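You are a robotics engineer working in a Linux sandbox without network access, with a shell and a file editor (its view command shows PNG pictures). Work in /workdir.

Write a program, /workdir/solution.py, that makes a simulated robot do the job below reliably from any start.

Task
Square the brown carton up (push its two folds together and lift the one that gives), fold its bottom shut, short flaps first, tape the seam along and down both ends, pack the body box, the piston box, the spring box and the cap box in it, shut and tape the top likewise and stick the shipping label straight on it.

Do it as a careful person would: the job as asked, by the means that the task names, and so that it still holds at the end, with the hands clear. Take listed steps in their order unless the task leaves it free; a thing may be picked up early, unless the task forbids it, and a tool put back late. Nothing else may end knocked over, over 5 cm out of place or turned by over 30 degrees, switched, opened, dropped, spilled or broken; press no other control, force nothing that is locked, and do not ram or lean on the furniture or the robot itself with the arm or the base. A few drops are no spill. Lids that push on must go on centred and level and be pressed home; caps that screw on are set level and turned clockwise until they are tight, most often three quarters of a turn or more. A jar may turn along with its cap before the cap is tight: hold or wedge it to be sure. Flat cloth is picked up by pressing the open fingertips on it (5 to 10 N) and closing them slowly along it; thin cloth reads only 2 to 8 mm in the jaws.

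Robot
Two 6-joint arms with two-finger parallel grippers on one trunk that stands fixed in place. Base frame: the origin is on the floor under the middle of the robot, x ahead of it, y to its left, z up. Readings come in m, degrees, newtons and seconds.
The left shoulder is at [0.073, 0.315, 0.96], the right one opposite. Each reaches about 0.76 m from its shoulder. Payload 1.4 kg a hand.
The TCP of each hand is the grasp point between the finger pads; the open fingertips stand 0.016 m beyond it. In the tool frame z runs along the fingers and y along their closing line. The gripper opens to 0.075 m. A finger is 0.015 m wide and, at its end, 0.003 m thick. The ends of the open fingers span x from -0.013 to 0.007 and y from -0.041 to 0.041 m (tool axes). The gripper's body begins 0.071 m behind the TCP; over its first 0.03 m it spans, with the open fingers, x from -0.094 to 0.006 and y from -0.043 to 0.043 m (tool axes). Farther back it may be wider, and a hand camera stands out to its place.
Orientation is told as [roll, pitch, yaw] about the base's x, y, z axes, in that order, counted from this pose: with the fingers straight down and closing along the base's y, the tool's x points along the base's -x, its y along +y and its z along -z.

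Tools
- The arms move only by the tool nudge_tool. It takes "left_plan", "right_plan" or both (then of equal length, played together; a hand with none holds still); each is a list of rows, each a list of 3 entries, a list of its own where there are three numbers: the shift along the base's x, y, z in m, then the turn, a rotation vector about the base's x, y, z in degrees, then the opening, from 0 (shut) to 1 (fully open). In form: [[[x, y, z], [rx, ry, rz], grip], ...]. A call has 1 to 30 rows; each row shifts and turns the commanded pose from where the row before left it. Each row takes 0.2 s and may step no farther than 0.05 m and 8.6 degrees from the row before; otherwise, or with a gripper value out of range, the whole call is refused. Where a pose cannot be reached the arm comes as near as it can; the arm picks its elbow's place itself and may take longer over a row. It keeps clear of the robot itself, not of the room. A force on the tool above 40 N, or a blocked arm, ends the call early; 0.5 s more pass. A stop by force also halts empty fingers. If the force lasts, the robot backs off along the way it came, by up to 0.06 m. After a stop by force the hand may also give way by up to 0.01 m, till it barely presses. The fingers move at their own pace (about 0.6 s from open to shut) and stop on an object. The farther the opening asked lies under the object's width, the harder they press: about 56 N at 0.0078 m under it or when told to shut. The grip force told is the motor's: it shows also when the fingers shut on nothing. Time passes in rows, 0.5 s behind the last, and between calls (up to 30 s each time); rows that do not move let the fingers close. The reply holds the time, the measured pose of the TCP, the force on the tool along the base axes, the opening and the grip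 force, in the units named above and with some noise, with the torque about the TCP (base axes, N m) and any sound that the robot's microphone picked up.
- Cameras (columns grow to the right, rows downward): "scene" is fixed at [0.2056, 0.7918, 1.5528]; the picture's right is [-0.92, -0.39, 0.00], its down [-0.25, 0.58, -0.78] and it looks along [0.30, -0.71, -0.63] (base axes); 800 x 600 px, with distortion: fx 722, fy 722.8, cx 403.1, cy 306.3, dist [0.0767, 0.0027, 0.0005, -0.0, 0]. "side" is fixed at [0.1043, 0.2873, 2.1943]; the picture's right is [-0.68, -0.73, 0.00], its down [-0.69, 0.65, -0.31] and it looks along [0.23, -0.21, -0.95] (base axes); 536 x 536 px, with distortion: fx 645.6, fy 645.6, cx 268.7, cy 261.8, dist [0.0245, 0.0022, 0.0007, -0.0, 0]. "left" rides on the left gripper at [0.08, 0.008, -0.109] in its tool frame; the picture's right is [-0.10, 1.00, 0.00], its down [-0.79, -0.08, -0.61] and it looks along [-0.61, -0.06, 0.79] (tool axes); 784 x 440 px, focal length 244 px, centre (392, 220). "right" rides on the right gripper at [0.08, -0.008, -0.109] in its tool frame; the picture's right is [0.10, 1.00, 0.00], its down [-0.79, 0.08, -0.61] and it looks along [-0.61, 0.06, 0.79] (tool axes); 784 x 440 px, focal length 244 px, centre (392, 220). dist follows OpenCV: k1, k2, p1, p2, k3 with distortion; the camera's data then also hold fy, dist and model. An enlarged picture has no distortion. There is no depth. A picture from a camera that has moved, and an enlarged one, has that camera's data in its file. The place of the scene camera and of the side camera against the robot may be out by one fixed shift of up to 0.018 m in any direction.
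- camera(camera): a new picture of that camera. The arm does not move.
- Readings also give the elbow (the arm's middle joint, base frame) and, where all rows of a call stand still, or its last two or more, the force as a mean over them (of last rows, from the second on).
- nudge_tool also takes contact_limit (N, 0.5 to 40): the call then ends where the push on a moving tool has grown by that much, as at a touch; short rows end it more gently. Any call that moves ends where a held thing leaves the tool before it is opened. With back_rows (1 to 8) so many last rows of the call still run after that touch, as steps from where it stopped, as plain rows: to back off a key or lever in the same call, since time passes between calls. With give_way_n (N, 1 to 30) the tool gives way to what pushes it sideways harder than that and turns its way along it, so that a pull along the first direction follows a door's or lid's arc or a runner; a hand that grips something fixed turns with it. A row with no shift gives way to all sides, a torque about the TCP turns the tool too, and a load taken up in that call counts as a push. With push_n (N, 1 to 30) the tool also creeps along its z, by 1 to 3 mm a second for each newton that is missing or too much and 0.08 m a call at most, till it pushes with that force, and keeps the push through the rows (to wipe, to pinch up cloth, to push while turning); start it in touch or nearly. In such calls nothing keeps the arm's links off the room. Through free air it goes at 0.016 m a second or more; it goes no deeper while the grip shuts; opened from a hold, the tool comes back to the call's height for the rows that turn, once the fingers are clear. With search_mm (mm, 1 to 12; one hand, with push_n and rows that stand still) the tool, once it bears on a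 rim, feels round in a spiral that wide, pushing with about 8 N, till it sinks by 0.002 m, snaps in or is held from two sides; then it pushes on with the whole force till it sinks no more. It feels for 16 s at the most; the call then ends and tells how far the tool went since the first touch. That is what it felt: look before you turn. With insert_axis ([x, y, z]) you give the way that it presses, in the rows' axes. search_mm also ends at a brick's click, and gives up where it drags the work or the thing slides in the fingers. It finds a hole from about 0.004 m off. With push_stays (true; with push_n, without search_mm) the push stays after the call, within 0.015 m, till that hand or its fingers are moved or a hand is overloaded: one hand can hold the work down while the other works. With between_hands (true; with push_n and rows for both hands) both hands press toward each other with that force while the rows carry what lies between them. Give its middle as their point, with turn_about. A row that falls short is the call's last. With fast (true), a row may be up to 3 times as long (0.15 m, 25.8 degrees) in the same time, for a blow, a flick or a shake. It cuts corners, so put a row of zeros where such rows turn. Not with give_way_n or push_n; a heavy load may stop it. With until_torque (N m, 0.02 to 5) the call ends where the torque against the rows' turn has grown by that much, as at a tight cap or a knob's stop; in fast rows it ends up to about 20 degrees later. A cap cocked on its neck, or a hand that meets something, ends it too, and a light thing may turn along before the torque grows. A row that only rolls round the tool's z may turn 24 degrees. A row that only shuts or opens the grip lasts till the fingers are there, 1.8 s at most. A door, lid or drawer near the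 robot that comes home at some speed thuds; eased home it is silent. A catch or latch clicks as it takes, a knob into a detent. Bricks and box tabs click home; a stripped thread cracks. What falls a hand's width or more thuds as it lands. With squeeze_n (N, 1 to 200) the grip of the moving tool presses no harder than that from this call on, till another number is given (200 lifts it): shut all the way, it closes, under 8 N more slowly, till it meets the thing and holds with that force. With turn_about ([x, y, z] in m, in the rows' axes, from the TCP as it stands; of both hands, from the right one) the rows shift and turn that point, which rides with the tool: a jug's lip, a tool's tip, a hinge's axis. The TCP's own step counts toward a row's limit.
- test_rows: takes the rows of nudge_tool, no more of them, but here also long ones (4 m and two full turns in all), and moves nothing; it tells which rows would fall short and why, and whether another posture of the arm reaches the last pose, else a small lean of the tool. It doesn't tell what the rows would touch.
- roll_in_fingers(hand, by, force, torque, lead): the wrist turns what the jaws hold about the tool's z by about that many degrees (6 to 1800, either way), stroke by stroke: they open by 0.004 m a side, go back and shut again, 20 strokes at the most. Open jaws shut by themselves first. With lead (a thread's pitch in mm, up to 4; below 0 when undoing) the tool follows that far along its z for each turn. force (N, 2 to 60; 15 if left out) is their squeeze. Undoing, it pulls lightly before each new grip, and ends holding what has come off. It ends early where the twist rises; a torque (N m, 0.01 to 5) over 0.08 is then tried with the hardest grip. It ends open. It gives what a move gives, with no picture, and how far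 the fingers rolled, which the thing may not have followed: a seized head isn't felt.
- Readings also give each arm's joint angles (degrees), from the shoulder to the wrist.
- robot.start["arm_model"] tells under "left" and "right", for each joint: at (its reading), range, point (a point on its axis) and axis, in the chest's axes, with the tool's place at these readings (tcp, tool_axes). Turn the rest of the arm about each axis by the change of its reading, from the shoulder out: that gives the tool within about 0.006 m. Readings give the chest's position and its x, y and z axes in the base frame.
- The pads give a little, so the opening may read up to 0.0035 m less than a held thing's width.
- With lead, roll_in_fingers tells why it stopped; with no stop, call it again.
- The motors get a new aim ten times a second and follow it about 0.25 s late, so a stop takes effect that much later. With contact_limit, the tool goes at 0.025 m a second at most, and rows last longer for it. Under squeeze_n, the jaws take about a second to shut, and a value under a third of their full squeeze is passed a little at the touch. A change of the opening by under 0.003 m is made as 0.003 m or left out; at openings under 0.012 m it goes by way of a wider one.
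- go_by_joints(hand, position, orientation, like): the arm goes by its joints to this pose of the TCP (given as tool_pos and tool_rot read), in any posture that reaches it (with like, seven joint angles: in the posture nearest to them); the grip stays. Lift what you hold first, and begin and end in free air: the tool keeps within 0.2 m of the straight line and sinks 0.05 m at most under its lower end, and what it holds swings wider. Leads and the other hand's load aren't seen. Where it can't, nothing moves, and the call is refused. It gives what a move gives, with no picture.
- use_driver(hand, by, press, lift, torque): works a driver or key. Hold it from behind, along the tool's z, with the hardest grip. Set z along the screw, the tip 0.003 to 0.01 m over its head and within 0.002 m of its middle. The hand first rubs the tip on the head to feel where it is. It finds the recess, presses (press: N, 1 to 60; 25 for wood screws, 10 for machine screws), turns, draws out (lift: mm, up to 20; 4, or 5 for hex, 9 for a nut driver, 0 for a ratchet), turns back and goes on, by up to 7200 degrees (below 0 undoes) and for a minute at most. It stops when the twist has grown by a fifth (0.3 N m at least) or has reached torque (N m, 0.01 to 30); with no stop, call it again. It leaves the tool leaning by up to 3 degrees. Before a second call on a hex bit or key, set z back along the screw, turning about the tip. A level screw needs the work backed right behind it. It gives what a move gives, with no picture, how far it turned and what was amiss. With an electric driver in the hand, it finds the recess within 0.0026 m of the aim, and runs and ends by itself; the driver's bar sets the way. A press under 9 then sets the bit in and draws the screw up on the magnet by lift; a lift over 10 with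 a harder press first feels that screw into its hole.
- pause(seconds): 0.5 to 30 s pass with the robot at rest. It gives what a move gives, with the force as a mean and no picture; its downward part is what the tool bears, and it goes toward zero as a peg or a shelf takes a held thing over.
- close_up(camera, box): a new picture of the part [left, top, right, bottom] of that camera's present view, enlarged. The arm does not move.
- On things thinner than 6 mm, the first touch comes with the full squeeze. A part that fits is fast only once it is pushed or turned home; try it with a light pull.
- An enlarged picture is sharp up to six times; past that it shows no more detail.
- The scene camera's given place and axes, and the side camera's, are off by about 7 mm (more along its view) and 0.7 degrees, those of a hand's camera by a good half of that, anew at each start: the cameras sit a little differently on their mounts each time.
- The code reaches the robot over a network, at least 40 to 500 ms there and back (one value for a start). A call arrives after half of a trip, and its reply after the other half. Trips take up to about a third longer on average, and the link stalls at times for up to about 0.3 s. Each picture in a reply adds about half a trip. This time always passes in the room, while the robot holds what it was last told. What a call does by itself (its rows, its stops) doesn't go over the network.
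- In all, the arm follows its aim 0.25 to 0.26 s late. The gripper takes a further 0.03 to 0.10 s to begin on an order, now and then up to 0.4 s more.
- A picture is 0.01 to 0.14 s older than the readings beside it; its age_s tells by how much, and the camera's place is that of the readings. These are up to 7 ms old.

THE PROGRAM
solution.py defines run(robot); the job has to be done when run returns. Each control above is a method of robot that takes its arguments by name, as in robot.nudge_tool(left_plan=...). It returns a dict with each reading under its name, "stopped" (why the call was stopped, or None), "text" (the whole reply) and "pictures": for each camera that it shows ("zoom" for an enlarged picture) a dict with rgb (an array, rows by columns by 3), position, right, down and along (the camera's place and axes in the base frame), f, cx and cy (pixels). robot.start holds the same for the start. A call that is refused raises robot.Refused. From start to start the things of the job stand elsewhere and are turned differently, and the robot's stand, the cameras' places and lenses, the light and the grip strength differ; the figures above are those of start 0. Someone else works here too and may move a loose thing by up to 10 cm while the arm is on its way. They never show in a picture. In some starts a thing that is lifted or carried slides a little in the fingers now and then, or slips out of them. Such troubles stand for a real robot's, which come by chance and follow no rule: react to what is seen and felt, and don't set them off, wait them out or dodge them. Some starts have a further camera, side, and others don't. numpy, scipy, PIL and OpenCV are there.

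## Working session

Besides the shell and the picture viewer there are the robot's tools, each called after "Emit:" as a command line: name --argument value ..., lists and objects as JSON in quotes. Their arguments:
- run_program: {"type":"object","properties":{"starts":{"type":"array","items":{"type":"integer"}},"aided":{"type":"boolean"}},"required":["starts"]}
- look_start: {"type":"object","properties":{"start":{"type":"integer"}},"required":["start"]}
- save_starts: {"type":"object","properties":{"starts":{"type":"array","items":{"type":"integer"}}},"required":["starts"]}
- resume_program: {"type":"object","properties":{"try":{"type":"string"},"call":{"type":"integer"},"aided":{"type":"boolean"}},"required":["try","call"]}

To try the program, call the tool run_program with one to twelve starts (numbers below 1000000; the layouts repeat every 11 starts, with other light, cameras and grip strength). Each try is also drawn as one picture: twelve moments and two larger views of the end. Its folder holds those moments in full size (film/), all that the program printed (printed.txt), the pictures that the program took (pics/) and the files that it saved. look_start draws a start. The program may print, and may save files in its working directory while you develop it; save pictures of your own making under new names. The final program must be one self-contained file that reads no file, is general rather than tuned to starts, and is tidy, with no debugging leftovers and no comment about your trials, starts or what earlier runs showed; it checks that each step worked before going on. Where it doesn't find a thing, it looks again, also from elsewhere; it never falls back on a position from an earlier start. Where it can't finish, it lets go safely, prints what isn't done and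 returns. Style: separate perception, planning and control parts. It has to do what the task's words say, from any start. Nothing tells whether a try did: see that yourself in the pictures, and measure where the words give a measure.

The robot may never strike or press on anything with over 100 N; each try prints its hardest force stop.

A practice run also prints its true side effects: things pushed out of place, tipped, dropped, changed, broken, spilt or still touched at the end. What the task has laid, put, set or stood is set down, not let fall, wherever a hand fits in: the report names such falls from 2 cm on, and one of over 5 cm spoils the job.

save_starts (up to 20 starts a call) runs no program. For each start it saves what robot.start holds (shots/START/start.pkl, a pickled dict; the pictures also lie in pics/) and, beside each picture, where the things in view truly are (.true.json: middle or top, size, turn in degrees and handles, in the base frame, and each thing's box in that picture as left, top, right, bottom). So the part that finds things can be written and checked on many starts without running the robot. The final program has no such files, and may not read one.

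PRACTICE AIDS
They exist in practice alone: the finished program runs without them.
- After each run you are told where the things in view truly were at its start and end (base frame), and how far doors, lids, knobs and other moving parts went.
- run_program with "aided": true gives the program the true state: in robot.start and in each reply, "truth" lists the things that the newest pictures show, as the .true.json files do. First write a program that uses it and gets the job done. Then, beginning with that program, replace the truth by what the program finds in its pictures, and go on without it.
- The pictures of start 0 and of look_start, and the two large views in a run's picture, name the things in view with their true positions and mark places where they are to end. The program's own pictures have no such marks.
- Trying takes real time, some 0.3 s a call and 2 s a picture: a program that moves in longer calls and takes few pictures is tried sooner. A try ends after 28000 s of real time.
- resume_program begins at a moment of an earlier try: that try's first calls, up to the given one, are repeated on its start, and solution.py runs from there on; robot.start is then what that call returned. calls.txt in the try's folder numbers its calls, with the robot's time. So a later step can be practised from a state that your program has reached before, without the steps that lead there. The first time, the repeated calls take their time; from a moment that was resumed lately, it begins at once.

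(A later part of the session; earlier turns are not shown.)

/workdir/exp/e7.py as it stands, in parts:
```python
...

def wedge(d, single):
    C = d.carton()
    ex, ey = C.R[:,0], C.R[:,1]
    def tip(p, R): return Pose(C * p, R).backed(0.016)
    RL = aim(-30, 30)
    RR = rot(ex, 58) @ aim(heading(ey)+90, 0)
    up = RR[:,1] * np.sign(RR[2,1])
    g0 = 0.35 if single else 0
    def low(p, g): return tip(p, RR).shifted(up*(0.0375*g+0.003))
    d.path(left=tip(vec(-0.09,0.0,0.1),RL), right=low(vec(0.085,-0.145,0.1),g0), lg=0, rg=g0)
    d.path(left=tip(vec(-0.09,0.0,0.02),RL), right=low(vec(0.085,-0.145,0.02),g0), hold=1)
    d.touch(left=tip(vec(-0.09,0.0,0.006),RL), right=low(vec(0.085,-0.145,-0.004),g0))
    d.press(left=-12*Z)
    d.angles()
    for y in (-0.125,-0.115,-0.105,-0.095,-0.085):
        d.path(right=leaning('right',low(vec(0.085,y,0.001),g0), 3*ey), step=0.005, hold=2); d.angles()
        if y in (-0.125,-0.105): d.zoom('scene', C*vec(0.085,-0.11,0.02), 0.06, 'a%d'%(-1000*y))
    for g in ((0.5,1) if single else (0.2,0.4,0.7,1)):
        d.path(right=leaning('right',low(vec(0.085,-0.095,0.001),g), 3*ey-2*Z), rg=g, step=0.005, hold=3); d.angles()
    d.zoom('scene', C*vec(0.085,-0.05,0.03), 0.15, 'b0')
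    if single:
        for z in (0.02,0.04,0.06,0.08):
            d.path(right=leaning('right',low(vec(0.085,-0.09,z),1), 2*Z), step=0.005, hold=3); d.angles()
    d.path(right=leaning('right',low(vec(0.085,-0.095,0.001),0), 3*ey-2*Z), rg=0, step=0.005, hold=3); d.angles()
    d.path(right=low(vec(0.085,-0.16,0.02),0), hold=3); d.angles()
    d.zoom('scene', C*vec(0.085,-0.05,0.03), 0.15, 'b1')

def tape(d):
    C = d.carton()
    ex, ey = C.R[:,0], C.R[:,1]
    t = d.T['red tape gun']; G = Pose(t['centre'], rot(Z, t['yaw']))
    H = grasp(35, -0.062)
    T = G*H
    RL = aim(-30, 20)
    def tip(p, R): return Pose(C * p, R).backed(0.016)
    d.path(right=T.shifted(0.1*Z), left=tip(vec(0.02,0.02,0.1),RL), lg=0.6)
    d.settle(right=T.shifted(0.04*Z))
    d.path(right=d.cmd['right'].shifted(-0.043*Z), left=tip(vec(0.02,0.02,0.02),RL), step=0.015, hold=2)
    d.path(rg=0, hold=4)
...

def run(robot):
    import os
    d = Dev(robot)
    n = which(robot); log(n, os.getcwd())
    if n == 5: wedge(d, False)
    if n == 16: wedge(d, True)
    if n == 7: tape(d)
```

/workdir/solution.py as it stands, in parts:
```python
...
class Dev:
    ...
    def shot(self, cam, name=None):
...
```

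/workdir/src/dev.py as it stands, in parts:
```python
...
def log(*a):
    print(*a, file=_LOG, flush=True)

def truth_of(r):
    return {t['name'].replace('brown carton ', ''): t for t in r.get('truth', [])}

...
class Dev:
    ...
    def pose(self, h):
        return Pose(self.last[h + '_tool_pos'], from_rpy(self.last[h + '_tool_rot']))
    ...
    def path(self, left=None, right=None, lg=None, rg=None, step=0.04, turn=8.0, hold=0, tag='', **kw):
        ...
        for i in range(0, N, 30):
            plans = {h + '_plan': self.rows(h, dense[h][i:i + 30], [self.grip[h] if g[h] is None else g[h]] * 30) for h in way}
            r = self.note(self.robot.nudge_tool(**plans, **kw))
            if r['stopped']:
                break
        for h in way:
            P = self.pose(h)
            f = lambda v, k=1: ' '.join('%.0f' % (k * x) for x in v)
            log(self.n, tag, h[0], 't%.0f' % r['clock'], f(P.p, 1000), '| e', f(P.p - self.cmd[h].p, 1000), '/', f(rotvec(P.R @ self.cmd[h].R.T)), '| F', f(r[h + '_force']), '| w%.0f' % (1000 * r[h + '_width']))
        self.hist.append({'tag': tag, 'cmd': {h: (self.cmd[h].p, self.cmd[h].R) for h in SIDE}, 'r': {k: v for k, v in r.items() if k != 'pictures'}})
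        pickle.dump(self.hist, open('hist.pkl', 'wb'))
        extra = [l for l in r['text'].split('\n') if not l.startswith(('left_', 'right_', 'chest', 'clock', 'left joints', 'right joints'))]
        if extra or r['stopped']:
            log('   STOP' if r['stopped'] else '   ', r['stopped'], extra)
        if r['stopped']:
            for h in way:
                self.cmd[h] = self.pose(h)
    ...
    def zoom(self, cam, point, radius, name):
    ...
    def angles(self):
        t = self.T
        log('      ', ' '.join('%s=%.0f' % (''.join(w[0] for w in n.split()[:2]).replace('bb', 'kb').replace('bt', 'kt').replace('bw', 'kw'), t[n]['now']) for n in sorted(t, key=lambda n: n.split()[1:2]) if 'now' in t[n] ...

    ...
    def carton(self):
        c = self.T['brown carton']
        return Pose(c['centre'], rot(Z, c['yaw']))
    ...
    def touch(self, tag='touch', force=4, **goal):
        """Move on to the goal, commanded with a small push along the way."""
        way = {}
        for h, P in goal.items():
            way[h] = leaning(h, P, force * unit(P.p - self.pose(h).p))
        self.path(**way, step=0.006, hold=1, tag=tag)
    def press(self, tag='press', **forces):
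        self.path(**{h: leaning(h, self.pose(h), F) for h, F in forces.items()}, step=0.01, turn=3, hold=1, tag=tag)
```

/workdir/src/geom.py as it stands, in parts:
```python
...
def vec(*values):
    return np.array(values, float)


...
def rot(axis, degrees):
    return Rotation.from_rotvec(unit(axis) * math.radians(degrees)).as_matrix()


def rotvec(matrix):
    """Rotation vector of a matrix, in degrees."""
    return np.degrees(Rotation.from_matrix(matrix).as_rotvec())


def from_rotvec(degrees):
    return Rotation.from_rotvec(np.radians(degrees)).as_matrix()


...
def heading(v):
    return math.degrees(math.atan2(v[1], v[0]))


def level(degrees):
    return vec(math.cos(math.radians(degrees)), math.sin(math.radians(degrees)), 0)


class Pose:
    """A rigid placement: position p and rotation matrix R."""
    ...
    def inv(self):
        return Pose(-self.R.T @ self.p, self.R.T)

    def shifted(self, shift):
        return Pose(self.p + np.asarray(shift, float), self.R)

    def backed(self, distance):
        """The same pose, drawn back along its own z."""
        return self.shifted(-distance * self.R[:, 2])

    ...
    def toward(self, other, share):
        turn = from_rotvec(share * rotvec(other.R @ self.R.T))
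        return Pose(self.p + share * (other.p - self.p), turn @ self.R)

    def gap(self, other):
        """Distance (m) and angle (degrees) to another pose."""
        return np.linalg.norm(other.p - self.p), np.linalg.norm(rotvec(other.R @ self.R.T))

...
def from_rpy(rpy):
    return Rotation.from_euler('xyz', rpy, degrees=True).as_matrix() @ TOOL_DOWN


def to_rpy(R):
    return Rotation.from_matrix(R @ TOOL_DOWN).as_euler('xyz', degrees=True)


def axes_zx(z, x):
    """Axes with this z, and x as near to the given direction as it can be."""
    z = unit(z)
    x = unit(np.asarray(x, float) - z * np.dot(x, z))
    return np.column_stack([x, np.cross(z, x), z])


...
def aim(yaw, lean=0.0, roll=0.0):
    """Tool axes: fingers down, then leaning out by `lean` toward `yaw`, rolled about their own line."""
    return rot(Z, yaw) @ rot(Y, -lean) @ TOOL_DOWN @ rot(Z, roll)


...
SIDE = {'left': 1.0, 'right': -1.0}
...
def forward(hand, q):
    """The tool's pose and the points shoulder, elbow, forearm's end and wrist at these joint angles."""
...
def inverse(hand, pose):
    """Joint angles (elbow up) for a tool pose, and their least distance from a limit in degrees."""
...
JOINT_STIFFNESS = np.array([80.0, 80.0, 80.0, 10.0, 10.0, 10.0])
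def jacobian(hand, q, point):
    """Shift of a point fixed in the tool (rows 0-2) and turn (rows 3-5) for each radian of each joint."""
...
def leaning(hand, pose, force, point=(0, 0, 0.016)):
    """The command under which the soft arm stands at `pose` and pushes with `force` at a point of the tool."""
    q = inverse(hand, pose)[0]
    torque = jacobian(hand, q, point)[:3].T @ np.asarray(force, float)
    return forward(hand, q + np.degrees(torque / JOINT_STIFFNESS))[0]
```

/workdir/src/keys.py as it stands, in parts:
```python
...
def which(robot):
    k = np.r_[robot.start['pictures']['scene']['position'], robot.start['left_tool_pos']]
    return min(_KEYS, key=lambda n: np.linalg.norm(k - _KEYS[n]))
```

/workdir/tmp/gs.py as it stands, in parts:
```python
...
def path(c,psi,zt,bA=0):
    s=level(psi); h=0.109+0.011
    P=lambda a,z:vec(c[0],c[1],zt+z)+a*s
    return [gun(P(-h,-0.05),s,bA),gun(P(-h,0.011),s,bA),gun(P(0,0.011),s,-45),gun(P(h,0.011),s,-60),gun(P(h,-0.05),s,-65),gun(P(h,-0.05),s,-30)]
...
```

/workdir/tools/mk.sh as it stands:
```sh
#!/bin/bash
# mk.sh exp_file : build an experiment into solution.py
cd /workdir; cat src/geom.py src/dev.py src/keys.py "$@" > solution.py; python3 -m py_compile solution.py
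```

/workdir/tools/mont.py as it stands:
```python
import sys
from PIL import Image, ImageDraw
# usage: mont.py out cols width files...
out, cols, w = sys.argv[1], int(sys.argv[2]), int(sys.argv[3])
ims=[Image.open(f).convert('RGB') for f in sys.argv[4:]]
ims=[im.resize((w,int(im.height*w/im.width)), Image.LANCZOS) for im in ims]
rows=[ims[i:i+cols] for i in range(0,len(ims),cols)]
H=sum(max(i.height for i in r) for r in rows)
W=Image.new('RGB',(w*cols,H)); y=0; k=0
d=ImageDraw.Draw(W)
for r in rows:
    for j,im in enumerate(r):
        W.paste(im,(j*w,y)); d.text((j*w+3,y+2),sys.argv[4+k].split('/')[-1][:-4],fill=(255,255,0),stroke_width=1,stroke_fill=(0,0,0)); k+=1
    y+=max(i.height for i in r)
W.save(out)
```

View /workdir/tmp/m.png

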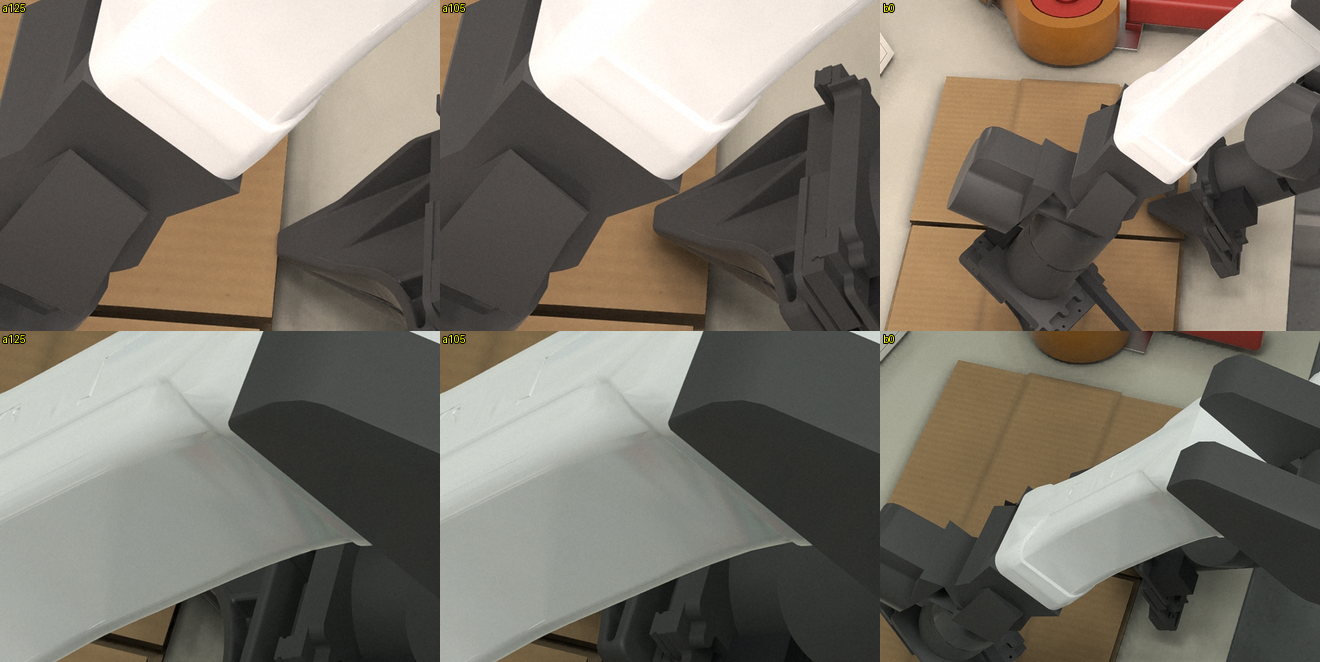

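```bash
cd /workdir && python3 - <<'EOF'
import json,glob
G={}
for n in range(20):
    for f in glob.glob(f'shots/{n}/pics/*.true.json'):
        for t in json.load(open(f))['things']:
            if t['name'] in('red tape gun','shipping label','grey goods tray','brown carton') or t['name'].endswith(' box'):
                G.setdefault(n%11,{})[t['name']]={'centre':t['centre'],'yaw':t['yaw'],'tilt':0}
s=open('src/keys.py').read()
s+='''
_LAYOUT = %r
def layout(d, n):
    for k, v in _LAYOUT[n %% 11].items():
        d.T.setdefault(k, v)
''' % G
open('src/keys.py','w').write(s)
for k in sorted(G): print(k,[ (n[:5],G[k][n]['centre'][:2],G[k][n]['yaw']) for n in ('brown carton','red tape gun','shipping label','grey goods tray') if n in G[k]])
s=open('exp/e7.py').read()
a=s.index('def wedge'); b=s.index('def tape')
new='''def wedge(d, x):
    C = d.carton()
    ex, ey = C.R[:,0], C.R[:,1]
    def tip(p, R): return Pose(C * p, R).backed(0.016)
    RL = aim(-30, 30)
    RR = rot(ex, 58) @ aim(heading(ey)+90, 0)
    up = RR[:,1] * np.sign(RR[2,1])
    def low(p, g=0): return tip(p, RR).shifted(up*(0.0375*g))
    d.path(left=tip(vec(0.07,0.0,0.1),RL), right=low(vec(x,-0.145,0.1)), lg=0.5, rg=0)
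    d.path(left=tip(vec(0.07,0.0,0.02),RL), right=low(vec(x,-0.145,0.02)), hold=1)
    d.touch(left=tip(vec(0.07,0.0,0.008),RL), right=low(vec(x,-0.145,-0.004)))
    d.press(left=-15*Z)
    d.path(right=leaning('right',low(vec(x,-0.120,-0.002)), 4*ey-3*Z), step=0.005, hold=2); d.angles()
    for z in (0.004,0.012):
        d.path(right=leaning('right',low(vec(x,-0.120,z)), 4*ey+1.5*Z), step=0.005, hold=2); d.angles()
    d.zoom('side', C*vec(x,-0.11,0.02), 0.07, 'a0')
    d.path(right=leaning('right',low(vec(x,-0.10,0.008)), 4*ey), step=0.005, hold=2); d.angles()
    d.press(left=0*Z); d.path(left=tip(vec(-0.1,0.0,0.2),RL)); d.angles()
    d.zoom('scene', C*vec(x,-0.11,0.02), 0.07, 'a1')
    for g in (0.2,0.4,0.7,1):
        d.path(right=leaning('right',low(vec(x,-0.095,0.004),g), -2*Z), rg=g, step=0.005, hold=3); d.angles()
    d.zoom('scene', C*vec(0.085,-0.05,0.03), 0.15, 'b0')
    d.path(right=leaning('right',low(vec(x,-0.095,0.004),0), -2*Z), rg=0, step=0.005, hold=3); d.angles()
    d.path(right=low(vec(x,-0.16,0.01),0), hold=3); d.angles()
    d.zoom('scene', C*vec(0.085,-0.05,0.03), 0.15, 'b1')

def calib(d):
    rng = np.random.default_rng(0)
    for lean, x, z in ((20,0.42,0.92),(60,0.6,0.95)):
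        home = {h: Pose((x,0.2*SIDE[h],z), aim(-15*SIDE[h],lean)) for h in SIDE}
        d.path(**home, hold=1)
        q0 = {h: inverse(h, home[h])[0] for h in SIDE}
        for k in range(22):
            goal = {h: q0[h] + rng.uniform(-1,1,6)*vec(3,3,3,8,8,8) for h in SIDE}
            if k < 14:
                d.path(**{h: forward(h, goal[h])[0] for h in SIDE}, hold=1, tag='cal')
            else:
                amp = vec(1,1,1,2.5,2.5,2.5)
                d.path(**{h: [forward(h, goal[h]+a*amp)[0] for a in (0,1,1,-.8,-.8,.55,.55,-.3,-.3,0)] for h in SIDE}, hold=1, tag='dither')

'''
s=s[:a]+new+s[b:]
s=s[:s.index('def run')]+'''def run(robot):
    d = Dev(robot)
    n = which(robot); layout(d, n)
    if n == 5: wedge(d, 0.125)
    if n == 7: tape(d)
    if n == 8: calib(d)
'''
open('exp/e8.py','w').write(s)
EOF
tools/mk.sh exp/e8.py
```

```text
0 [('brown', [0.534, 0.087], -106.0), ('shipp', [0.502, -0.382], -115.0), ('grey ', [0.548, 0.343], -90.0)]
1 [('brown', [0.421, 0.009], -69.0), ('red t', [0.481, -0.298], -2.0), ('shipp', [0.381, -0.491], -101.0), ('grey ', [0.454, 0.248], -90.0)]
2 [('brown', [0.398, 0.115], -84.0), ('red t', [0.423, -0.217], 1.0), ('shipp', [0.331, -0.387], -80.0), ('grey ', [0.39, 0.339], -91.0)]
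3 [('brown', [0.42, 0.167], -78.0), ('red t', [0.461, -0.164], -3.0), ('shipp', [0.422, -0.337], -97.0), ('grey ', [0.448, 0.393], -90.0)]
4 [('brown', [0.458, 0.032], 19.0), ('red t', [0.472, -0.261], 6.0), ('shipp', [0.424, -0.428], -103.0), ('grey ', [0.453, 0.288], -85.0)]
5 [('brown', [0.545, 0.173], -88.0), ('red t', [0.538, -0.175], -2.0), ('shipp', [0.433, -0.351], -106.0), ('grey ', [0.498, 0.393], -90.0)]
6 [('brown', [0.403, 0.165], -90.0), ('red t', [0.443, -0.185], 0.0), ('shipp', [0.377, -0.33], -90.0), ('grey ', [0.398, 0.393], -90.0)]
7 [('brown', [0.422, 0.057], -72.0), ('shipp', [0.429, -0.471], -83.0), ('grey ', [0.447, 0.296], -91.0)]
8 [('brown', [0.455, 0.102], -72.0), ('red t', [0.522, -0.212], 10.0), ('shipp', [0.435, -0.424], -98.0), ('grey ', [0.498, 0.343], -90.0)]
9 [('brown', [0.478, 0.003], -99.0), ('shipp', [0.425, -0.48], -107.0)]
10 [('brown', [0.505, 0.207], -66.0), ('red t', [0.576, -0.1], 0.0), ('shipp', [0.437, -0.316], -106.0)]
```

Emit:
run_program --starts '[5,7,8]' --aided true

```text
start 5: the program ran to its end; ended at 36 s after 20 calls; force stops 0; side effects: none; picture: runs/013_start5/film.png
truly, at the start (base frame, m): brown carton middle [0.545, 0.173, 0.742], turned -88.0 degrees; body box middle [0.437, 0.437, 0.762], turned -88.0 degrees; brown carton inside top [0.503, 0.172, 0.818], turned -88.0 degrees; piston box middle [0.437, 0.349, 0.762], turned -93.0 degrees; spring box middle [0.559, 0.437, 0.762], turned -91.0 degrees; cap box middle [0.559, 0.349, 0.762], turned -87.0 degrees; shipping label middle [0.433, -0.351, 0.815], turned -106.0 degrees; brown carton back bottom flap middle [0.464, 0.021, 0.751], turned to 0.0 degrees (shut 90.0, open 0.0); brown carton right bottom flap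 middle [0.468, -0.009, 0.744], turned to -0.0 degrees (shut 90.0, open 0.0); brown carton front bottom flap middle [0.459, 0.171, 0.742], turned to 0.0 degrees (shut 90.0, open 0.0); brown carton left bottom flap middle [0.462, 0.201, 0.748], turned to 0.0 degrees (shut 90.0, open 0.0); brown carton back wall middle [0.55, 0.023, 0.751], turned to 178.0 degrees (shut 90.0, open 0.0); brown carton left wall middle [0.544, 0.203, 0.748], turned to 2.0 degrees (shut 90.0, open 0.0); red tape gun middle [0.538, -0.175, 0.769], turned -2.0 degrees; grey goods tray middle [0.498, 0.393, 0.745], turned -90.0 degrees; brown carton back top flap middle [0.636, 0.026, 0.751], turned to 0.0 degrees (shut 90.0, open 0.0)
truly, at the end (base frame, m): brown carton middle [0.57, 0.184, 0.742], turned -84.0 degrees; body box middle [0.437, 0.437, 0.762], turned -88.0 degrees; brown carton inside top [0.529, 0.179, 0.818], turned -84.0 degrees; piston box middle [0.437, 0.349, 0.762], turned -93.0 degrees; spring box middle [0.559, 0.437, 0.762], turned -91.0 degrees; cap box middle [0.559, 0.349, 0.762], turned -87.0 degrees; shipping label middle [0.433, -0.351, 0.815], turned -106.0 degrees; brown carton back bottom flap middle [0.501, 0.025, 0.752], turned to -1.0 degrees (shut 90.0, open 0.0); brown carton right bottom flap middle [0.508, -0.004, 0.744], turned to -0.1 degrees (shut 90.0, open 0.0); brown carton front bottom flap middle [0.485, 0.174, 0.742], turned to 0.0 degrees (shut 90.0, open 0.0); brown carton left bottom flap middle [0.485, 0.205, 0.748], turned to 0.1 degrees (shut 90.0, open 0.0); brown carton left wall middle [0.567, 0.214, 0.748], turned to 2.0 degrees (shut 90.0, open 0.0); brown carton back wall middle [0.587, 0.035, 0.751], turned to 178.0 degrees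 (shut 90.0, open 0.0); brown carton left top flap middle [0.649, 0.223, 0.748], turned to -0.1 degrees (shut 90.0, open 0.0); grey goods tray middle [0.498, 0.393, 0.745], turned -90.0 degrees; brown carton front top flap middle [0.656, 0.193, 0.742], turned to 0.5 degrees (shut 90.0, open 0.0)
truly, parts that move: brown carton back bottom flap turns from 90 (shut) to 0 (open) degrees: 0 at the start, -5.2 to 0 on the way, -1 at the end; brown carton right bottom flap turns from 90 (shut) to 0 (open) degrees: -0 at the start, -0.1 to -0 on the way, -0.1 at the end; brown carton front bottom flap turns from 90 (shut) to 0 (open) degrees: 0 at the start, 0 to 0 on the way, 0 at the end; brown carton left bottom flap turns from 90 (shut) to 0 (open) degrees: 0 at the start, 0 to 0.1 on the way, 0.1 at the end; brown carton back wall turns from 90 (shut) to 0 (open) degrees: 178 at the start, 177.9 to 178 on the way, 178 at the end; brown carton left wall turns from 90 (shut) to 0 (open) degrees: 2 at the start, 2 to 2.1 on the way, 2 at the end; brown carton back top flap turns from 90 (shut) to 0 (open) degrees: 0 at the start, 0 to 0 on the way, 0 at the end; brown carton front top flap turns from 90 (shut) to 0 (open) degrees: 0 at the start, 0 to 0.5 on the way, 0.5 at the end

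start 7: the program crashed; ended at 0 s after 0 calls; force stops 0; side effects: none; picture: runs/013_start7/film.png
truly, at the start (base frame, m): brown carton middle [0.422, 0.057, 0.742], turned -72.0 degrees; body box middle [0.387, 0.341, 0.762], turned -89.0 degrees; brown carton inside top [0.382, 0.043, 0.818], turned -72.0 degrees; piston box middle [0.385, 0.253, 0.762], turned -94.0 degrees; spring box middle [0.509, 0.339, 0.762], turned -92.0 degrees; cap box middle [0.507, 0.251, 0.762], turned -88.0 degrees; shipping label middle [0.429, -0.471, 0.815], turned -83.0 degrees; brown carton front bottom flap middle [0.34, 0.03, 0.742], turned to 0.0 degrees (shut 90.0, open 0.0); brown carton left bottom flap middle [0.335, 0.059, 0.748], turned to 0.0 degrees (shut 90.0, open 0.0); brown carton back bottom flap middle [0.387, -0.113, 0.751], turned to 0.0 degrees (shut 90.0, open 0.0); brown carton left wall middle [0.413, 0.085, 0.748], turned to 2.0 degrees (shut 90.0, open 0.0); brown carton back wall middle [0.469, -0.086, 0.751], turned to 178.0 degrees (shut 90.0, open 0.0); grey goods tray middle [0.447, 0.296, 0.745], turned -91.0 degrees; brown carton left top flap middle [0.491, 0.111, 0.748], turned to 0.0 degrees (shut 90.0, open 0.0); brown carton front top flap middle [0.504, 0.084, 0.742], turned to 0.0 degrees (shut 90.0, open 0.0); brown carton back top flap middle [0.551, -0.059, 0.751], turned to 0.0 degrees (shut 90.0, open 0.0)
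truly, at the end (base frame, m): brown carton middle [0.422, 0.057, 0.742], turned -72.0 degrees; body box middle [0.387, 0.341, 0.762], turned -89.0 degrees; brown carton inside top [0.382, 0.043, 0.818], turned -72.0 degrees; piston box middle [0.385, 0.253, 0.762], turned -94.0 degrees; spring box middle [0.509, 0.339, 0.762], turned -92.0 degrees; cap box middle [0.507, 0.251, 0.762], turned -88.0 degrees; shipping label middle [0.429, -0.471, 0.815], turned -83.0 degrees; brown carton front bottom flap middle [0.34, 0.03, 0.742], turned to 0.0 degrees (shut 90.0, open 0.0); brown carton left bottom flap middle [0.335, 0.059, 0.748], turned to 0.0 degrees (shut 90.0, open 0.0); brown carton back bottom flap middle [0.387, -0.113, 0.751], turned to 0.0 degrees (shut 90.0, open 0.0); brown carton left wall middle [0.413, 0.085, 0.748], turned to 2.0 degrees (shut 90.0, open 0.0); brown carton back wall middle [0.469, -0.086, 0.751], turned to 178.0 degrees (shut 90.0, open 0.0); grey goods tray middle [0.447, 0.296, 0.745], turned -91.0 degrees; brown carton left top flap middle [0.491, 0.111, 0.748], turned to 0.0 degrees (shut 90.0, open 0.0); brown carton front top flap middle [0.504, 0.084, 0.742], turned to 0.0 degrees (shut 90.0, open 0.0); brown carton back top flap middle [0.551, -0.059, 0.751], turned to 0.0 degrees (shut 90.0, open 0.0)
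truly, parts that move: brown carton front bottom flap turns from 90 (shut) to 0 (open) degrees: 0 at the start, 0 to 0 on the way, 0 at the end; brown carton left bottom flap turns from 90 (shut) to 0 (open) degrees: 0 at the start, 0 to 0 on the way, 0 at the end; brown carton back bottom flap turns from 90 (shut) to 0 (open) degrees: 0 at the start, 0 to 0 on the way, 0 at the end; brown carton left wall turns from 90 (shut) to 0 (open) degrees: 2 at the start, 2 to 2 on the way, 2 at the end; brown carton back wall turns from 90 (shut) to 0 (open) degrees: 178 at the start, 178 to 178 on the way, 178 at the end; brown carton left top flap turns from 90 (shut) to 0 (open) degrees: 0 at the start, 0 to 0 on the way, 0 at the end; brown carton front top flap turns from 90 (shut) to 0 (open) degrees: 0 at the start, 0 to 0 on the way, 0 at the end; brown carton back top flap turns from 90 (shut) to 0 (open) degrees: 0 at the start, 0 to 0 on the way, 0 at the end
Traceback (most recent call last):
  File "solution.py", line 425, in run
    if n == 7: tape(d)
               ~~~~^^^
  File "solution.py", line 393, in tape
    t = d.T['red tape gun']; G = Pose(t['centre'], rot(Z, t['yaw']))
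        ~~~^^^^^^^^^^^^^^^^
KeyError: 'red tape gun'

start 8: the program ran to its end; ended at 99 s after 46 calls; force stops 0; side effects: none; picture: runs/013_start8/film.png
truly, at the start (base frame, m): brown carton middle [0.455, 0.102, 0.742], turned -72.0 degrees; body box middle [0.437, 0.387, 0.762], turned -88.0 degrees; brown carton inside top [0.415, 0.089, 0.818], turned -72.0 degrees; piston box middle [0.437, 0.299, 0.762], turned -93.0 degrees; spring box middle [0.559, 0.387, 0.762], turned -91.0 degrees; cap box middle [0.559, 0.299, 0.762], turned -87.0 degrees; shipping label middle [0.434, -0.424, 0.815], turned -98.0 degrees; brown carton back bottom flap middle [0.418, -0.067, 0.751], turned to 0.0 degrees (shut 90.0, open 0.0); brown carton front bottom flap middle [0.373, 0.076, 0.742], turned to 0.0 degrees (shut 90.0, open 0.0); brown carton left bottom flap middle [0.368, 0.105, 0.748], turned to 0.0 degrees (shut 90.0, open 0.0); brown carton back wall middle [0.5, -0.041, 0.751], turned to 178.0 degrees (shut 90.0, open 0.0); brown carton left wall middle [0.446, 0.13, 0.748], turned to 2.0 degrees (shut 90.0, open 0.0); red tape gun middle [0.522, -0.212, 0.769], turned 10.0 degrees; brown carton back top flap middle [0.583, -0.015, 0.751], turned to 0.0 degrees (shut 90.0, open 0.0); brown carton front top flap middle [0.538, 0.128, 0.742], turned to 0.0 degrees (shut 90.0, open 0.0); brown carton left top flap middle [0.525, 0.155, 0.748], turned to 0.0 degrees (shut 90.0, open 0.0)
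truly, at the end (base frame, m): brown carton middle [0.455, 0.102, 0.742], turned -72.0 degrees; body box middle [0.437, 0.387, 0.762], turned -88.0 degrees; brown carton inside top [0.415, 0.089, 0.818], turned -72.0 degrees; piston box middle [0.437, 0.299, 0.762], turned -93.0 degrees; spring box middle [0.559, 0.387, 0.762], turned -91.0 degrees; cap box middle [0.559, 0.299, 0.762], turned -87.0 degrees; shipping label middle [0.434, -0.424, 0.815], turned -98.0 degrees; red tape gun middle [0.522, -0.212, 0.769], turned 10.0 degrees; brown carton left top flap middle [0.525, 0.155, 0.748], turned to 0.0 degrees (shut 90.0, open 0.0); brown carton front top flap middle [0.538, 0.128, 0.742], turned to 0.0 degrees (shut 90.0, open 0.0); brown carton left wall middle [0.446, 0.13, 0.748], turned to 2.0 degrees (shut 90.0, open 0.0); grey goods tray middle [0.498, 0.343, 0.745], turned -90.0 degrees; brown carton back top flap middle [0.583, -0.015, 0.751], turned to 0.0 degrees (shut 90.0, open 0.0); brown carton back wall middle [0.5, -0.041, 0.751], turned to 178.0 degrees (shut 90.0, open 0.0); label feeder middle [0.46, -0.428, 0.777], turned -98.0 degrees; leaflet middle [0.884, 0.114, 0.873], turned -97.0 degrees
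truly, parts that move: brown carton back bottom flap turns from 90 (shut) to 0 (open) degrees: 0 at the start, 0 to 0 on the way, 0 at the end; brown carton front bottom flap turns from 90 (shut) to 0 (open) degrees: 0 at the start, 0 to 0 on the way, 0 at the end; brown carton left bottom flap turns from 90 (shut) to 0 (open) degrees: 0 at the start, 0 to 0 on the way, 0 at the end; brown carton back wall turns from 90 (shut) to 0 (open) degrees: 178 at the start, 178 to 178 on the way, 178 at the end; brown carton left wall turns from 90 (shut) to 0 (open) degrees: 2 at the start, 2 to 2 on the way, 2 at the end; brown carton back top flap turns from 90 (shut) to 0 (open) degrees: 0 at the start, 0 to 0 on the way, 0 at the end; brown carton front top flap turns from 90 (shut) to 0 (open) degrees: 0 at the start, 0 to 0 on the way, 0 at the end; brown carton left top flap turns from 90 (shut) to 0 (open) degrees: 0 at the start, 0 to 0 on the way, 0 at the end
```

```bash
cd /workdir && cut -c1-130 runs/013_start5/log.txt | tail -28; python3 tools/mont.py tmp/m.png 4 380 runs/013_start5/{a0,a1,b0,b1}.png; cat > tmp/fr.py <<'EOF'
import sys,pickle; sys.path.insert(0,'src')
from geom import *
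np.set_printoptions(precision=2,suppress=True,linewidth=150)
H=pickle.load(open(sys.argv[1],'rb'))
for h in SIDE:
    Q=np.array([np.delete(x['r'][h+'_joint angles'],2) for x in H]); 
    Q2=np.array([inverse(h,Pose(x['r'][h+'_tool_pos'],from_rpy(x['r'][h+'_tool_rot'])))[0] for x in H])
    Cm=np.array([inverse(h,Pose(*x['cmd'][h]))[0] for x in H])
    print(h,'ik-vs-reading',(Q2-Q).mean(0),(Q2-Q).std(0))
    for a,b in ((1,15),(24,38)):
        e=(Q2-Cm)[a:b]; s=np.sign(Q2[a:b]-Q2[a-1:b-1]); mv=abs(Q2[a:b]-Q2[a-1:b-1])>0.3
        out=[]
        for j in range(6):
            A=np.c_[np.ones(len(e)),-s[:,j]][mv[:,j]]; c=np.linalg.lstsq(A,e[mv[:,j],j],rcond=None)[0]
            out.append('%.2f%+.2f(%.2f)'%(c[0],c[1],(A@c-e[mv[:,j],j]).std()))
        print('  off,fric',*out)
        e=(Q2-Cm)[b:b+8]; print('  dither',e.mean(0),e.std(0))
EOF
python3 tmp/fr.py runs/013_start8/hist.pkl
```

```text
2  l t5 543 106 783 | e 3 -1 7 / -0 -0 -0 | F 1 -0 0 | w38
2  r t5 390 44 777 | e -1 2 6 / 1 0 0 | F 1 0 1 | w0
3 touch l t7 538 109 770 | e 20 -7 28 / -2 -4 -0 | F -1 0 7 | w38
3 touch r t7 385 36 746 | e 3 1 20 / 0 -2 -1 | F -1 -2 5 | w0
4 press l t10 535 111 767 | e 65 -26 60 / -6 -14 -0 | F 1 -1 14 | w38
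5  r t12 417 39 746 | e -3 -0 5 / -0 -0 -0 | F -0 -0 1 | w0
       kb=0 rb=-0 fb=0 lb=0 kt=0 ft=0 lt=0 kw=178 lw=2 | [0.545, 0.173, 0.742] -88.0 0
6  r t15 419 40 750 | e -10 -5 -22 / -2 3 1 | F -2 1 -1 | w0
       kb=-1 rb=-0 fb=0 lb=0 kt=0 ft=0 lt=0 kw=178 lw=2 | [0.545, 0.173, 0.742] -88.0 0
7  r t16 420 40 756 | e -10 -5 -24 / -2 3 1 | F -1 -1 -3 | w0
       kb=-5 rb=-0 fb=0 lb=0 kt=0 ft=0 lt=0 kw=178 lw=2 | [0.545, 0.173, 0.742] -88.0 0
9  r t18 428 38 755 | e -19 -6 -13 / -3 3 1 | F -6 -2 -1 | w0
       kb=-5 rb=-0 fb=0 lb=0 kt=0 ft=0 lt=0 kw=178 lw=2 | [0.548, 0.174, 0.742] -86.0 0
10 press l t21 546 109 773 | e 7 -2 5 / -1 -2 0 | F 1 1 1 | w38
11  l t23 533 277 944 | e -2 -0 -11 / 1 2 1 | F -1 0 -1 | w38
       kb=-3 rb=-0 fb=0 lb=0 kt=0 ft=0 lt=-0 kw=178 lw=2 | [0.556, 0.18, 0.746] -85.0 2
13  r t26 438 42 754 | e -2 1 5 / 0 -0 0 | F -2 -2 1 | w15
       kb=-2 rb=-0 fb=0 lb=0 kt=0 ft=0 lt=-0 kw=178 lw=2 | [0.563, 0.183, 0.745] -85.0 2
14  r t27 442 42 760 | e -2 1 5 / 0 -2 -0 | F -2 -0 1 | w30
       kb=-1 rb=-0 fb=0 lb=0 kt=0 ft=0 lt=-0 kw=178 lw=2 | [0.57, 0.184, 0.742] -84.0 0
15  r t29 449 44 770 | e -1 3 6 / 1 -2 -1 | F -1 0 1 | w53
       kb=-1 rb=-0 fb=0 lb=0 kt=0 ft=0 lt=-0 kw=178 lw=2 | [0.57, 0.184, 0.742] -84.0 0
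16  r t31 456 45 779 | e 0 3 6 / 1 -2 -0 | F -1 -0 1 | w75
       kb=-1 rb=-0 fb=0 lb=0 kt=0 ft=0 lt=-0 kw=178 lw=2 | [0.57, 0.184, 0.742] -84.0 0
18  r t34 439 43 751 | e 3 2 8 / 0 0 0 | F 0 -0 0 | w0
       kb=-1 rb=-0 fb=0 lb=0 kt=0 ft=0 lt=-0 kw=178 lw=2 | [0.57, 0.184, 0.742] -84.0 0
19  r t36 375 42 754 | e -1 0 -6 / -1 1 0 | F 2 1 -1 | w0
       kb=-1 rb=-0 fb=0 lb=0 kt=0 ft=0 lt=-0 kw=178 lw=2 | [0.57, 0.184, 0.742] -84.0 0
left ik-vs-reading [-0.01  0.   -0.01 -0.    0.01 -0.  ] [0.04 0.04 0.06 0.06 0.05 0.04]
  off,fric 0.08+0.27(0.08) 0.08+0.83(0.10) 0.12+0.42(0.13) 0.01+0.46(0.15) 0.11+0.55(0.13) -0.01+0.50(0.09)
  dither [ 0.02  0.07  0.23 -0.28 -0.11 -0.27] [0.07 0.13 0.17 0.15 0.1  0.07]
  off,fric 0.11+0.20(0.11) 0.06+1.05(0.14) 0.32+0.43(0.24) -0.32+0.61(0.30) 0.16+0.55(0.21) 0.05+0.38(0.14)
  dither [-0.04  0.17  0.27 -0.3  -0.09 -0.22] [0.08 0.18 0.16 0.29 0.12 0.05]
right ik-vs-reading [ 0.  0. -0.  0. -0.  0.] [0.04 0.04 0.06 0.06 0.06 0.05]
  off,fric 0.05+0.20(0.09) 0.13+0.77(0.15) -0.01+0.49(0.22) 0.10+0.42(0.21) 0.05+0.63(0.12) 0.05+0.34(0.12)
  dither [ 0.15  0.12  0.04 -0.08  0.03 -0.08] [0.07 0.08 0.21 0.16 0.12 0.12]
  off,fric 0.24+0.20(0.07) -0.11+0.88(0.08) 0.34+0.47(0.20) 0.00+0.40(0.29) 0.30+0.60(0.15) 0.06+0.46(0.16)
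  dither [ 0.34  0.15  0.49 -0.42  0.38 -0.08] [0.06 0.17 0.14 0.19 0.1  0.07]
```

View /workdir/tmp/m.png

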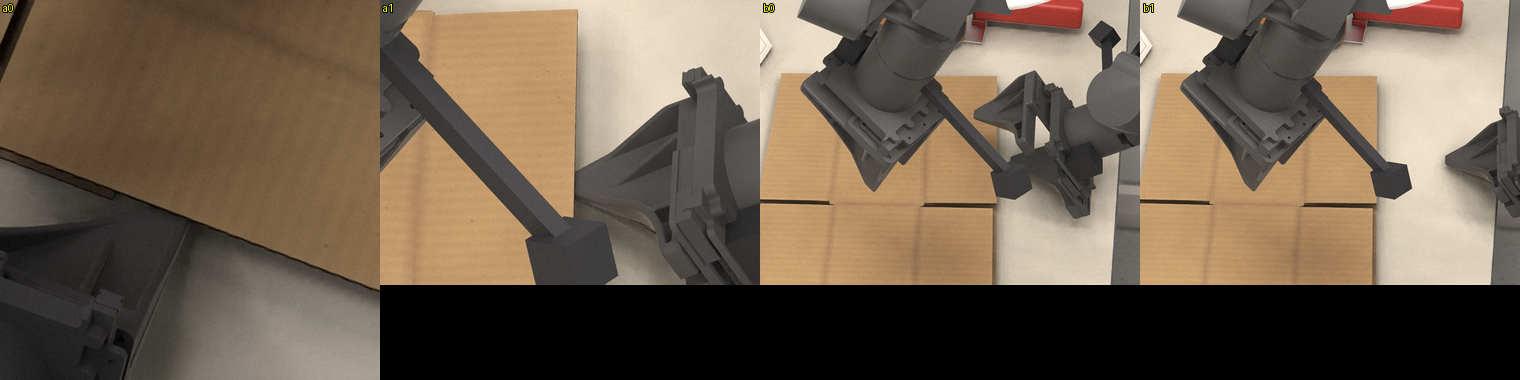

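```bash
cd /workdir
cat >> src/dev.py <<'EOF'

    FRICTION = np.array([0.22, 0.9, 0.45, 0.45, 0.58, 0.42])
    def go(self, left=None, right=None, lg=None, rg=None, step=0.03, turn=6.0, hold=1, tag='', point=None, **kw):
        """entries: Pose or (Pose, force); force and friction feed-forward"""
        if not hasattr(self, 'want'):
            self.want = {h: (self.pose(h), np.zeros(3)) for h in SIDE}
            self.drag = {h: np.zeros(6) for h in SIDE}
            self.point = {h: vec(0, 0, 0.016) for h in SIDE}
        way = {}
        for h, w in (('left', left), ('right', right)):
            if w is not None:
                w = w if isinstance(w, list) else [w]
                way[h] = [(e, np.zeros(3)) if isinstance(e, Pose) else (e[0], np.asarray(e[1], float)) for e in w]
        if not way:
            return self.path(lg=lg, rg=rg, hold=hold, tag=tag, **kw)
        dense = {h: [] for h in way}
        for k in range(len(next(iter(way.values())))):
            n = 1
            for h in way:
                d, a = self.want[h][0].gap(way[h][k][0])
                n = max(n, math.ceil(d / step - 1e-6), math.ceil(a / turn - 1e-6), math.ceil(np.linalg.norm(way[h][k][1] - self.want[h][1]) / 2.0))
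            for h in way:
                (P0, F0), (P1, F1) = self.want[h], way[h][k]
                q0 = inverse(h, P0)[0]
                for i in range(n):
                    s = (i + 1) / n
                    q = inverse(h, P0.toward(P1, s))[0]
                    self.drag[h] = np.clip(self.drag[h] + (q - q0) / 0.15, -1, 1)
                    q0 = q
                    bias = np.degrees(jacobian(h, q, self.point[h])[:3].T @ (F0 + s * (F1 - F0)) / JOINT_STIFFNESS)
                    dense[h].append(forward(h, q + bias + self.FRICTION * self.drag[h])[0])
                self.want[h] = way[h][k]
        quiet = len(self.hist)
        global _MUTE
        _MUTE = True
        r = self.path(**dense, lg=lg, rg=rg, step=0.049, turn=8.4, hold=hold, tag=tag, **kw)
        _MUTE = False
        f = lambda v, k=1: ' '.join('%.0f' % (k * x) for x in v)
        for h in way:
            P, W = self.pose(h), self.want[h][0]
            log(self.n, tag, h[0], f(P.p, 1000), '| e', f(P.p - W.p, 1000), '/', f(rotvec(P.R @ W.R.T)), '| F', f(r[h + '_force']), '| w%.0f' % (1000 * r[h + '_width']))
            if r['stopped']:
                self.want[h] = (P, np.zeros(3))
        return r
    def push(self, tag='push', **forces):
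        return self.go(**{h: (self.pose(h), F) for h, F in forces.items()}, tag=tag)
_MUTE = False
EOF
python3 - <<'EOF'
s=open('/workdir/src/dev.py').read()
s=s.replace("            log(self.n, tag, h[0], 't%.0f'","            if not _MUTE: log(self.n, tag, h[0], 't%.0f'")
open('/workdir/src/dev.py','w').write(s)
EOF
cat exp/e5.py | head -50
```

```text
def run(robot):
    d = Dev(robot)
    c = d.T['brown carton']
    C = Pose(c['centre'], rot(Z, c['yaw']))
    ex, ey = C.R[:,0], C.R[:,1]
    def tip(p, R): return Pose(C * p, R).backed(0.016)
    RL = rot(ey, -20) @ aim(heading(ey), 5); RR = rot(ey, 20) @ aim(heading(ey), 5)
    d.path(left=tip(vec(-0.122,0,0.12),RL), right=tip(vec(0.272,0,0.12),RR), lg=0, rg=0)
    d.path(left=tip(vec(-0.122,0,0.02),RL), right=tip(vec(0.272,0,0.02),RR), hold=1)
    d.path(left=tip(vec(-0.122,0,-0.012),RL), right=tip(vec(0.272,0,-0.012),RR), step=0.008, hold=2)
    L = tip(vec(-0.107,0,-0.002),RL); R = tip(vec(0.257,0,-0.002),RR)
    for k,F in enumerate((6,12,18,24,30,35)):
        d.path(left=leaning('left',L,F*ex-5*Z), right=leaning('right',R,-F*ex-4*Z), step=0.005, turn=2, hold=2, tag='F%d'%F)
        if F>=18:
            d.zoom('scene', C*vec(0.07,0,0.03), 0.2, 'a%d'%k); d.angles()
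            if d.T['left wall']['now']>10: break
    else:
        d.path(right=leaning('right',R.shifted([0,0,0.03]),-F*ex+3*Z), step=0.003, hold=2, tag='lift')
        d.zoom('scene', C*vec(0.07,0,0.03), 0.2, 'a9'); d.angles()
```

```bash
cd /workdir && cat > tools/dry.py <<'EOF'
"""dry.py start : run solution.py against a kinematic stand-in (static truth, start pictures)"""
import sys, os, pickle, json, glob, runpy
sys.path.insert(0,'/workdir/src')
from geom import *
n=int(sys.argv[1]); st=pickle.load(open(f'/workdir/shots/{n}/start.pkl','rb'))
truth={}
for f in glob.glob(f'/workdir/shots/{n}/pics/*.true.json'):
    for t in json.load(open(f))['things']: truth[t['name']]=t
class R:
    class Refused(Exception): pass
    def __init__(s):
        s.start=dict(st,truth=list(truth.values())); s.P={h:Pose(st[h+'_tool_pos'],from_rpy(st[h+'_tool_rot'])) for h in SIDE}; s.t=0; s.w={h:0.075 for h in SIDE}; s.n=0
    def reply(s,pics={}):
        r=dict(s.start,stopped=None,text='clock',clock=s.t,pictures=pics); s.n+=1
        for h in SIDE: r[h+'_tool_pos']=s.P[h].p; r[h+'_tool_rot']=to_rpy(s.P[h].R); r[h+'_width']=s.w[h]
        return r
    def nudge_tool(s,**kw):
        for h in SIDE:
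            rows=kw.get(h+'_plan') or []
            assert len(rows)<=30
            for p,w,g in rows:
                assert np.linalg.norm(p)<=0.05 and np.linalg.norm(w)<=8.6 and 0<=g<=1,(p,w,g)
                s.P[h]=Pose(s.P[h].p+p,from_rotvec(w)@s.P[h].R); s.w[h]=0.075*g
        s.t+=0.5+0.2*max(len(kw.get(h+'_plan') or []) for h in SIDE)
        return s.reply()
    def go_by_joints(s,hand,position,orientation,**kw):
        s.P[hand]=Pose(position,from_rpy(orientation)); s.t+=3; return s.reply()
    def camera(s,camera): return s.reply({camera:st['pictures'][camera]})
    def close_up(s,camera,box): return s.reply({'zoom':st['pictures'][camera]})
    def pause(s,seconds): s.t+=seconds; return s.reply()
os.makedirs('/workdir/tmp/dry',exist_ok=True); os.chdir('/workdir/tmp/dry')
r=R(); runpy.run_path('/workdir/solution.py')['run'](r)
print('start',n,'calls',r.n,'t',round(r.t)); os.system('grep -h "!!" log.txt | cut -c1-110 | head -12')
EOF
cat > exp/gunlib.py <<'EOF'
ROLLER=vec(0.142,-0.052,0)
def grasp(lam,gx=-0.06,flip=1):
    l=math.radians(lam)
    return Pose((gx,-0.015,0),axes_zx(vec(math.sin(l),0,-math.cos(l)),-flip*vec(math.cos(l),0,math.sin(l))))
def gun(p,s,beta):
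    R=np.column_stack([-Z,-s,np.cross(Z,s)])@rot(Z,-beta)
    return Pose(p-R@ROLLER,R)
def showgun(d):
    t=d.T['red tape gun']; log('      gun',t['centre'],t['yaw'],t['tilt'],t.get('handles'))
EOF
cat > exp/e9.py <<'EOF'
def ledge(d):
    C = d.carton()
    ex, ey = C.R[:,0], C.R[:,1]
    def tip(p, R): return Pose(C * p, R).backed(0.016)
    RL = rot(ex, 30) @ aim(heading(ey)-90, 0)
    RR = rot(ey, 20) @ aim(heading(ey), 10)
    yr = -0.035
    d.go(left=tip(vec(0.02,-0.15,0.1),RL), right=tip(vec(0.272,yr,0.12),RR), lg=0, rg=0)
    d.go(left=tip(vec(0.02,-0.15,0.012),RL), right=tip(vec(0.272,yr,0.012),RR))
    d.go(left=(tip(vec(0.02,-0.15,-0.002),RL),-3*Z), right=(tip(vec(0.272,yr,-0.002),RR),-3*Z), step=0.005)
    z0 = (C.inv()*(d.pose('left')*vec(0,0,0.016)))[2]; log('z0', z0)
    d.go(left=tip(vec(0.02,-0.15,z0+0.007),RL), step=0.005)
    d.go(left=tip(vec(0.02,-0.113,z0+0.007),RL), step=0.005)
    d.angles()
    d.push(left=-15*Z+1*ey); d.angles()
    d.zoom('scene', C*vec(0.02,-0.12,0.0), 0.05, 'a0')
    C = d.carton(); ex, ey = C.R[:,0], C.R[:,1]
    def at(th, F):
        t = math.radians(th)
        u = vec(math.cos(t),0,math.sin(t)); n = vec(-math.sin(t),0,math.cos(t))
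        k = min(1, th/40)
        return (tip(vec(0.105,yr,0.002)+0.15*u-0.006*n+vec(0.003,0,-0.004-0.006*k), RR), C.R@(-6*(1-0.6*k)*u+F*n))
    d.go(right=(at(2,0)[0], -6*ex-2*Z), step=0.005); d.angles()
    th = 2
    for top in (12, 24, 45):
        d.go(right=[at(t,min(4,1+t/6)) for t in np.linspace(th,top,5)[1:]], step=0.006, hold=2); d.angles(); th = top
    d.zoom('scene', C*vec(0.07,-0.05,0.05), 0.16, 'a1')
    for top in (60, 75, 90):
        d.go(right=[at(t,4) for t in np.linspace(th,top,5)[1:]], step=0.006, hold=2); d.angles(); th = top
    d.zoom('scene', C*vec(0.07,-0.05,0.05), 0.16, 'a2')
    d.go(right=d.pose('right').shifted(0.12*ex+0.01*Z), step=0.01, hold=3); d.angles()
    d.robot.pause(seconds=5)
    d.zoom('scene', C*vec(0.07,-0.05,0.05), 0.16, 'a3'); d.angles()

def tape(d):
    C = d.carton()
    t = d.T['red tape gun']; G = Pose(t['centre'], rot(Z, t['yaw']))
    H = grasp(35, -0.062)
    T = G*H
    RL = aim(-30, 20)
    def tip(p, R): return Pose(C * p, R).backed(0.016)
    d.go(right=T.shifted(0.1*Z), left=tip(vec(0.0,0.02,0.1),RL), lg=0.6)
    d.go(right=T.shifted(-0.002*Z), left=tip(vec(0.0,0.02,0.02),RL), step=0.015)
    d.go(rg=0, hold=4)
    d.shot('right','g0'); showgun(d)
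    d.go(right=T.shifted(0.1*Z), step=0.015, hold=4)
    d.shot('right','g1'); d.zoom('side', T.p, 0.2, 'g2'); showgun(d)
    d.go(left=(tip(vec(0.0,0.02,0.008),RL),-4*Z), step=0.005); d.push(left=-14*Z)
    s = level(190)
    p0 = C*vec(0.17,0.11,0.022)
    at = lambda a, z, b=-58: gun(p0+a*s+z*Z, s, b)*H
    d.go(right=at(0,0.08), hold=3); d.zoom('scene', p0+0.08*Z, 0.17, 'g3'); showgun(d)
    for z in (0.03,0.0,-0.03):
        d.go(right=at(0,z), step=0.01, hold=2); showgun(d)
    d.zoom('scene', p0+0.03*Z, 0.08, 'g4')
    for a in (0.04,0.08,0.12):
        d.go(right=at(a,-0.03), step=0.008, hold=2); showgun(d); d.angles()
    d.zoom('scene', p0+0.03*Z+0.05*s, 0.1, 'g5'); d.shot('right','g6')
    d.go(right=at(0.12,0.06), step=0.008, hold=2)
    d.zoom('scene', p0+0.03*Z+0.05*s, 0.1, 'g7'); d.shot('left','g8')
    log(sorted(d.T))

def run(robot):
    d = Dev(robot)
    n = which(robot); layout(d, n)
    if n == 5: ledge(d)
    if n == 8: tape(d)
EOF
tools/mk.sh exp/gunlib.py exp/e9.py && python3 tools/dry.py 5 && python3 tools/dry.py 8
```

```text
   !! margin right -7.6 [30.2981 72.4368 14.1924 73.8319 74.3565 31.8129]
   !! margin right -7.8 [33.6752 72.7098 13.9593 72.8124 76.3989 35.0756]
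   !! margin right -7.8 [21.3485 46.1295 60.8202 54.8356 71.8794 22.7672]
start 5 calls 19 t 38
start 8 calls 23 t 32
```

```bash
cd /workdir && sed -i 's/RR = rot(ey, 20) @ aim(heading(ey), 10)/RR = rot(ey, 20) @ aim(heading(ey), 25)/' exp/e9.py && tools/mk.sh exp/gunlib.py exp/e9.py && python3 tools/dry.py 5
```

```text
start 5 calls 19 t 38
```

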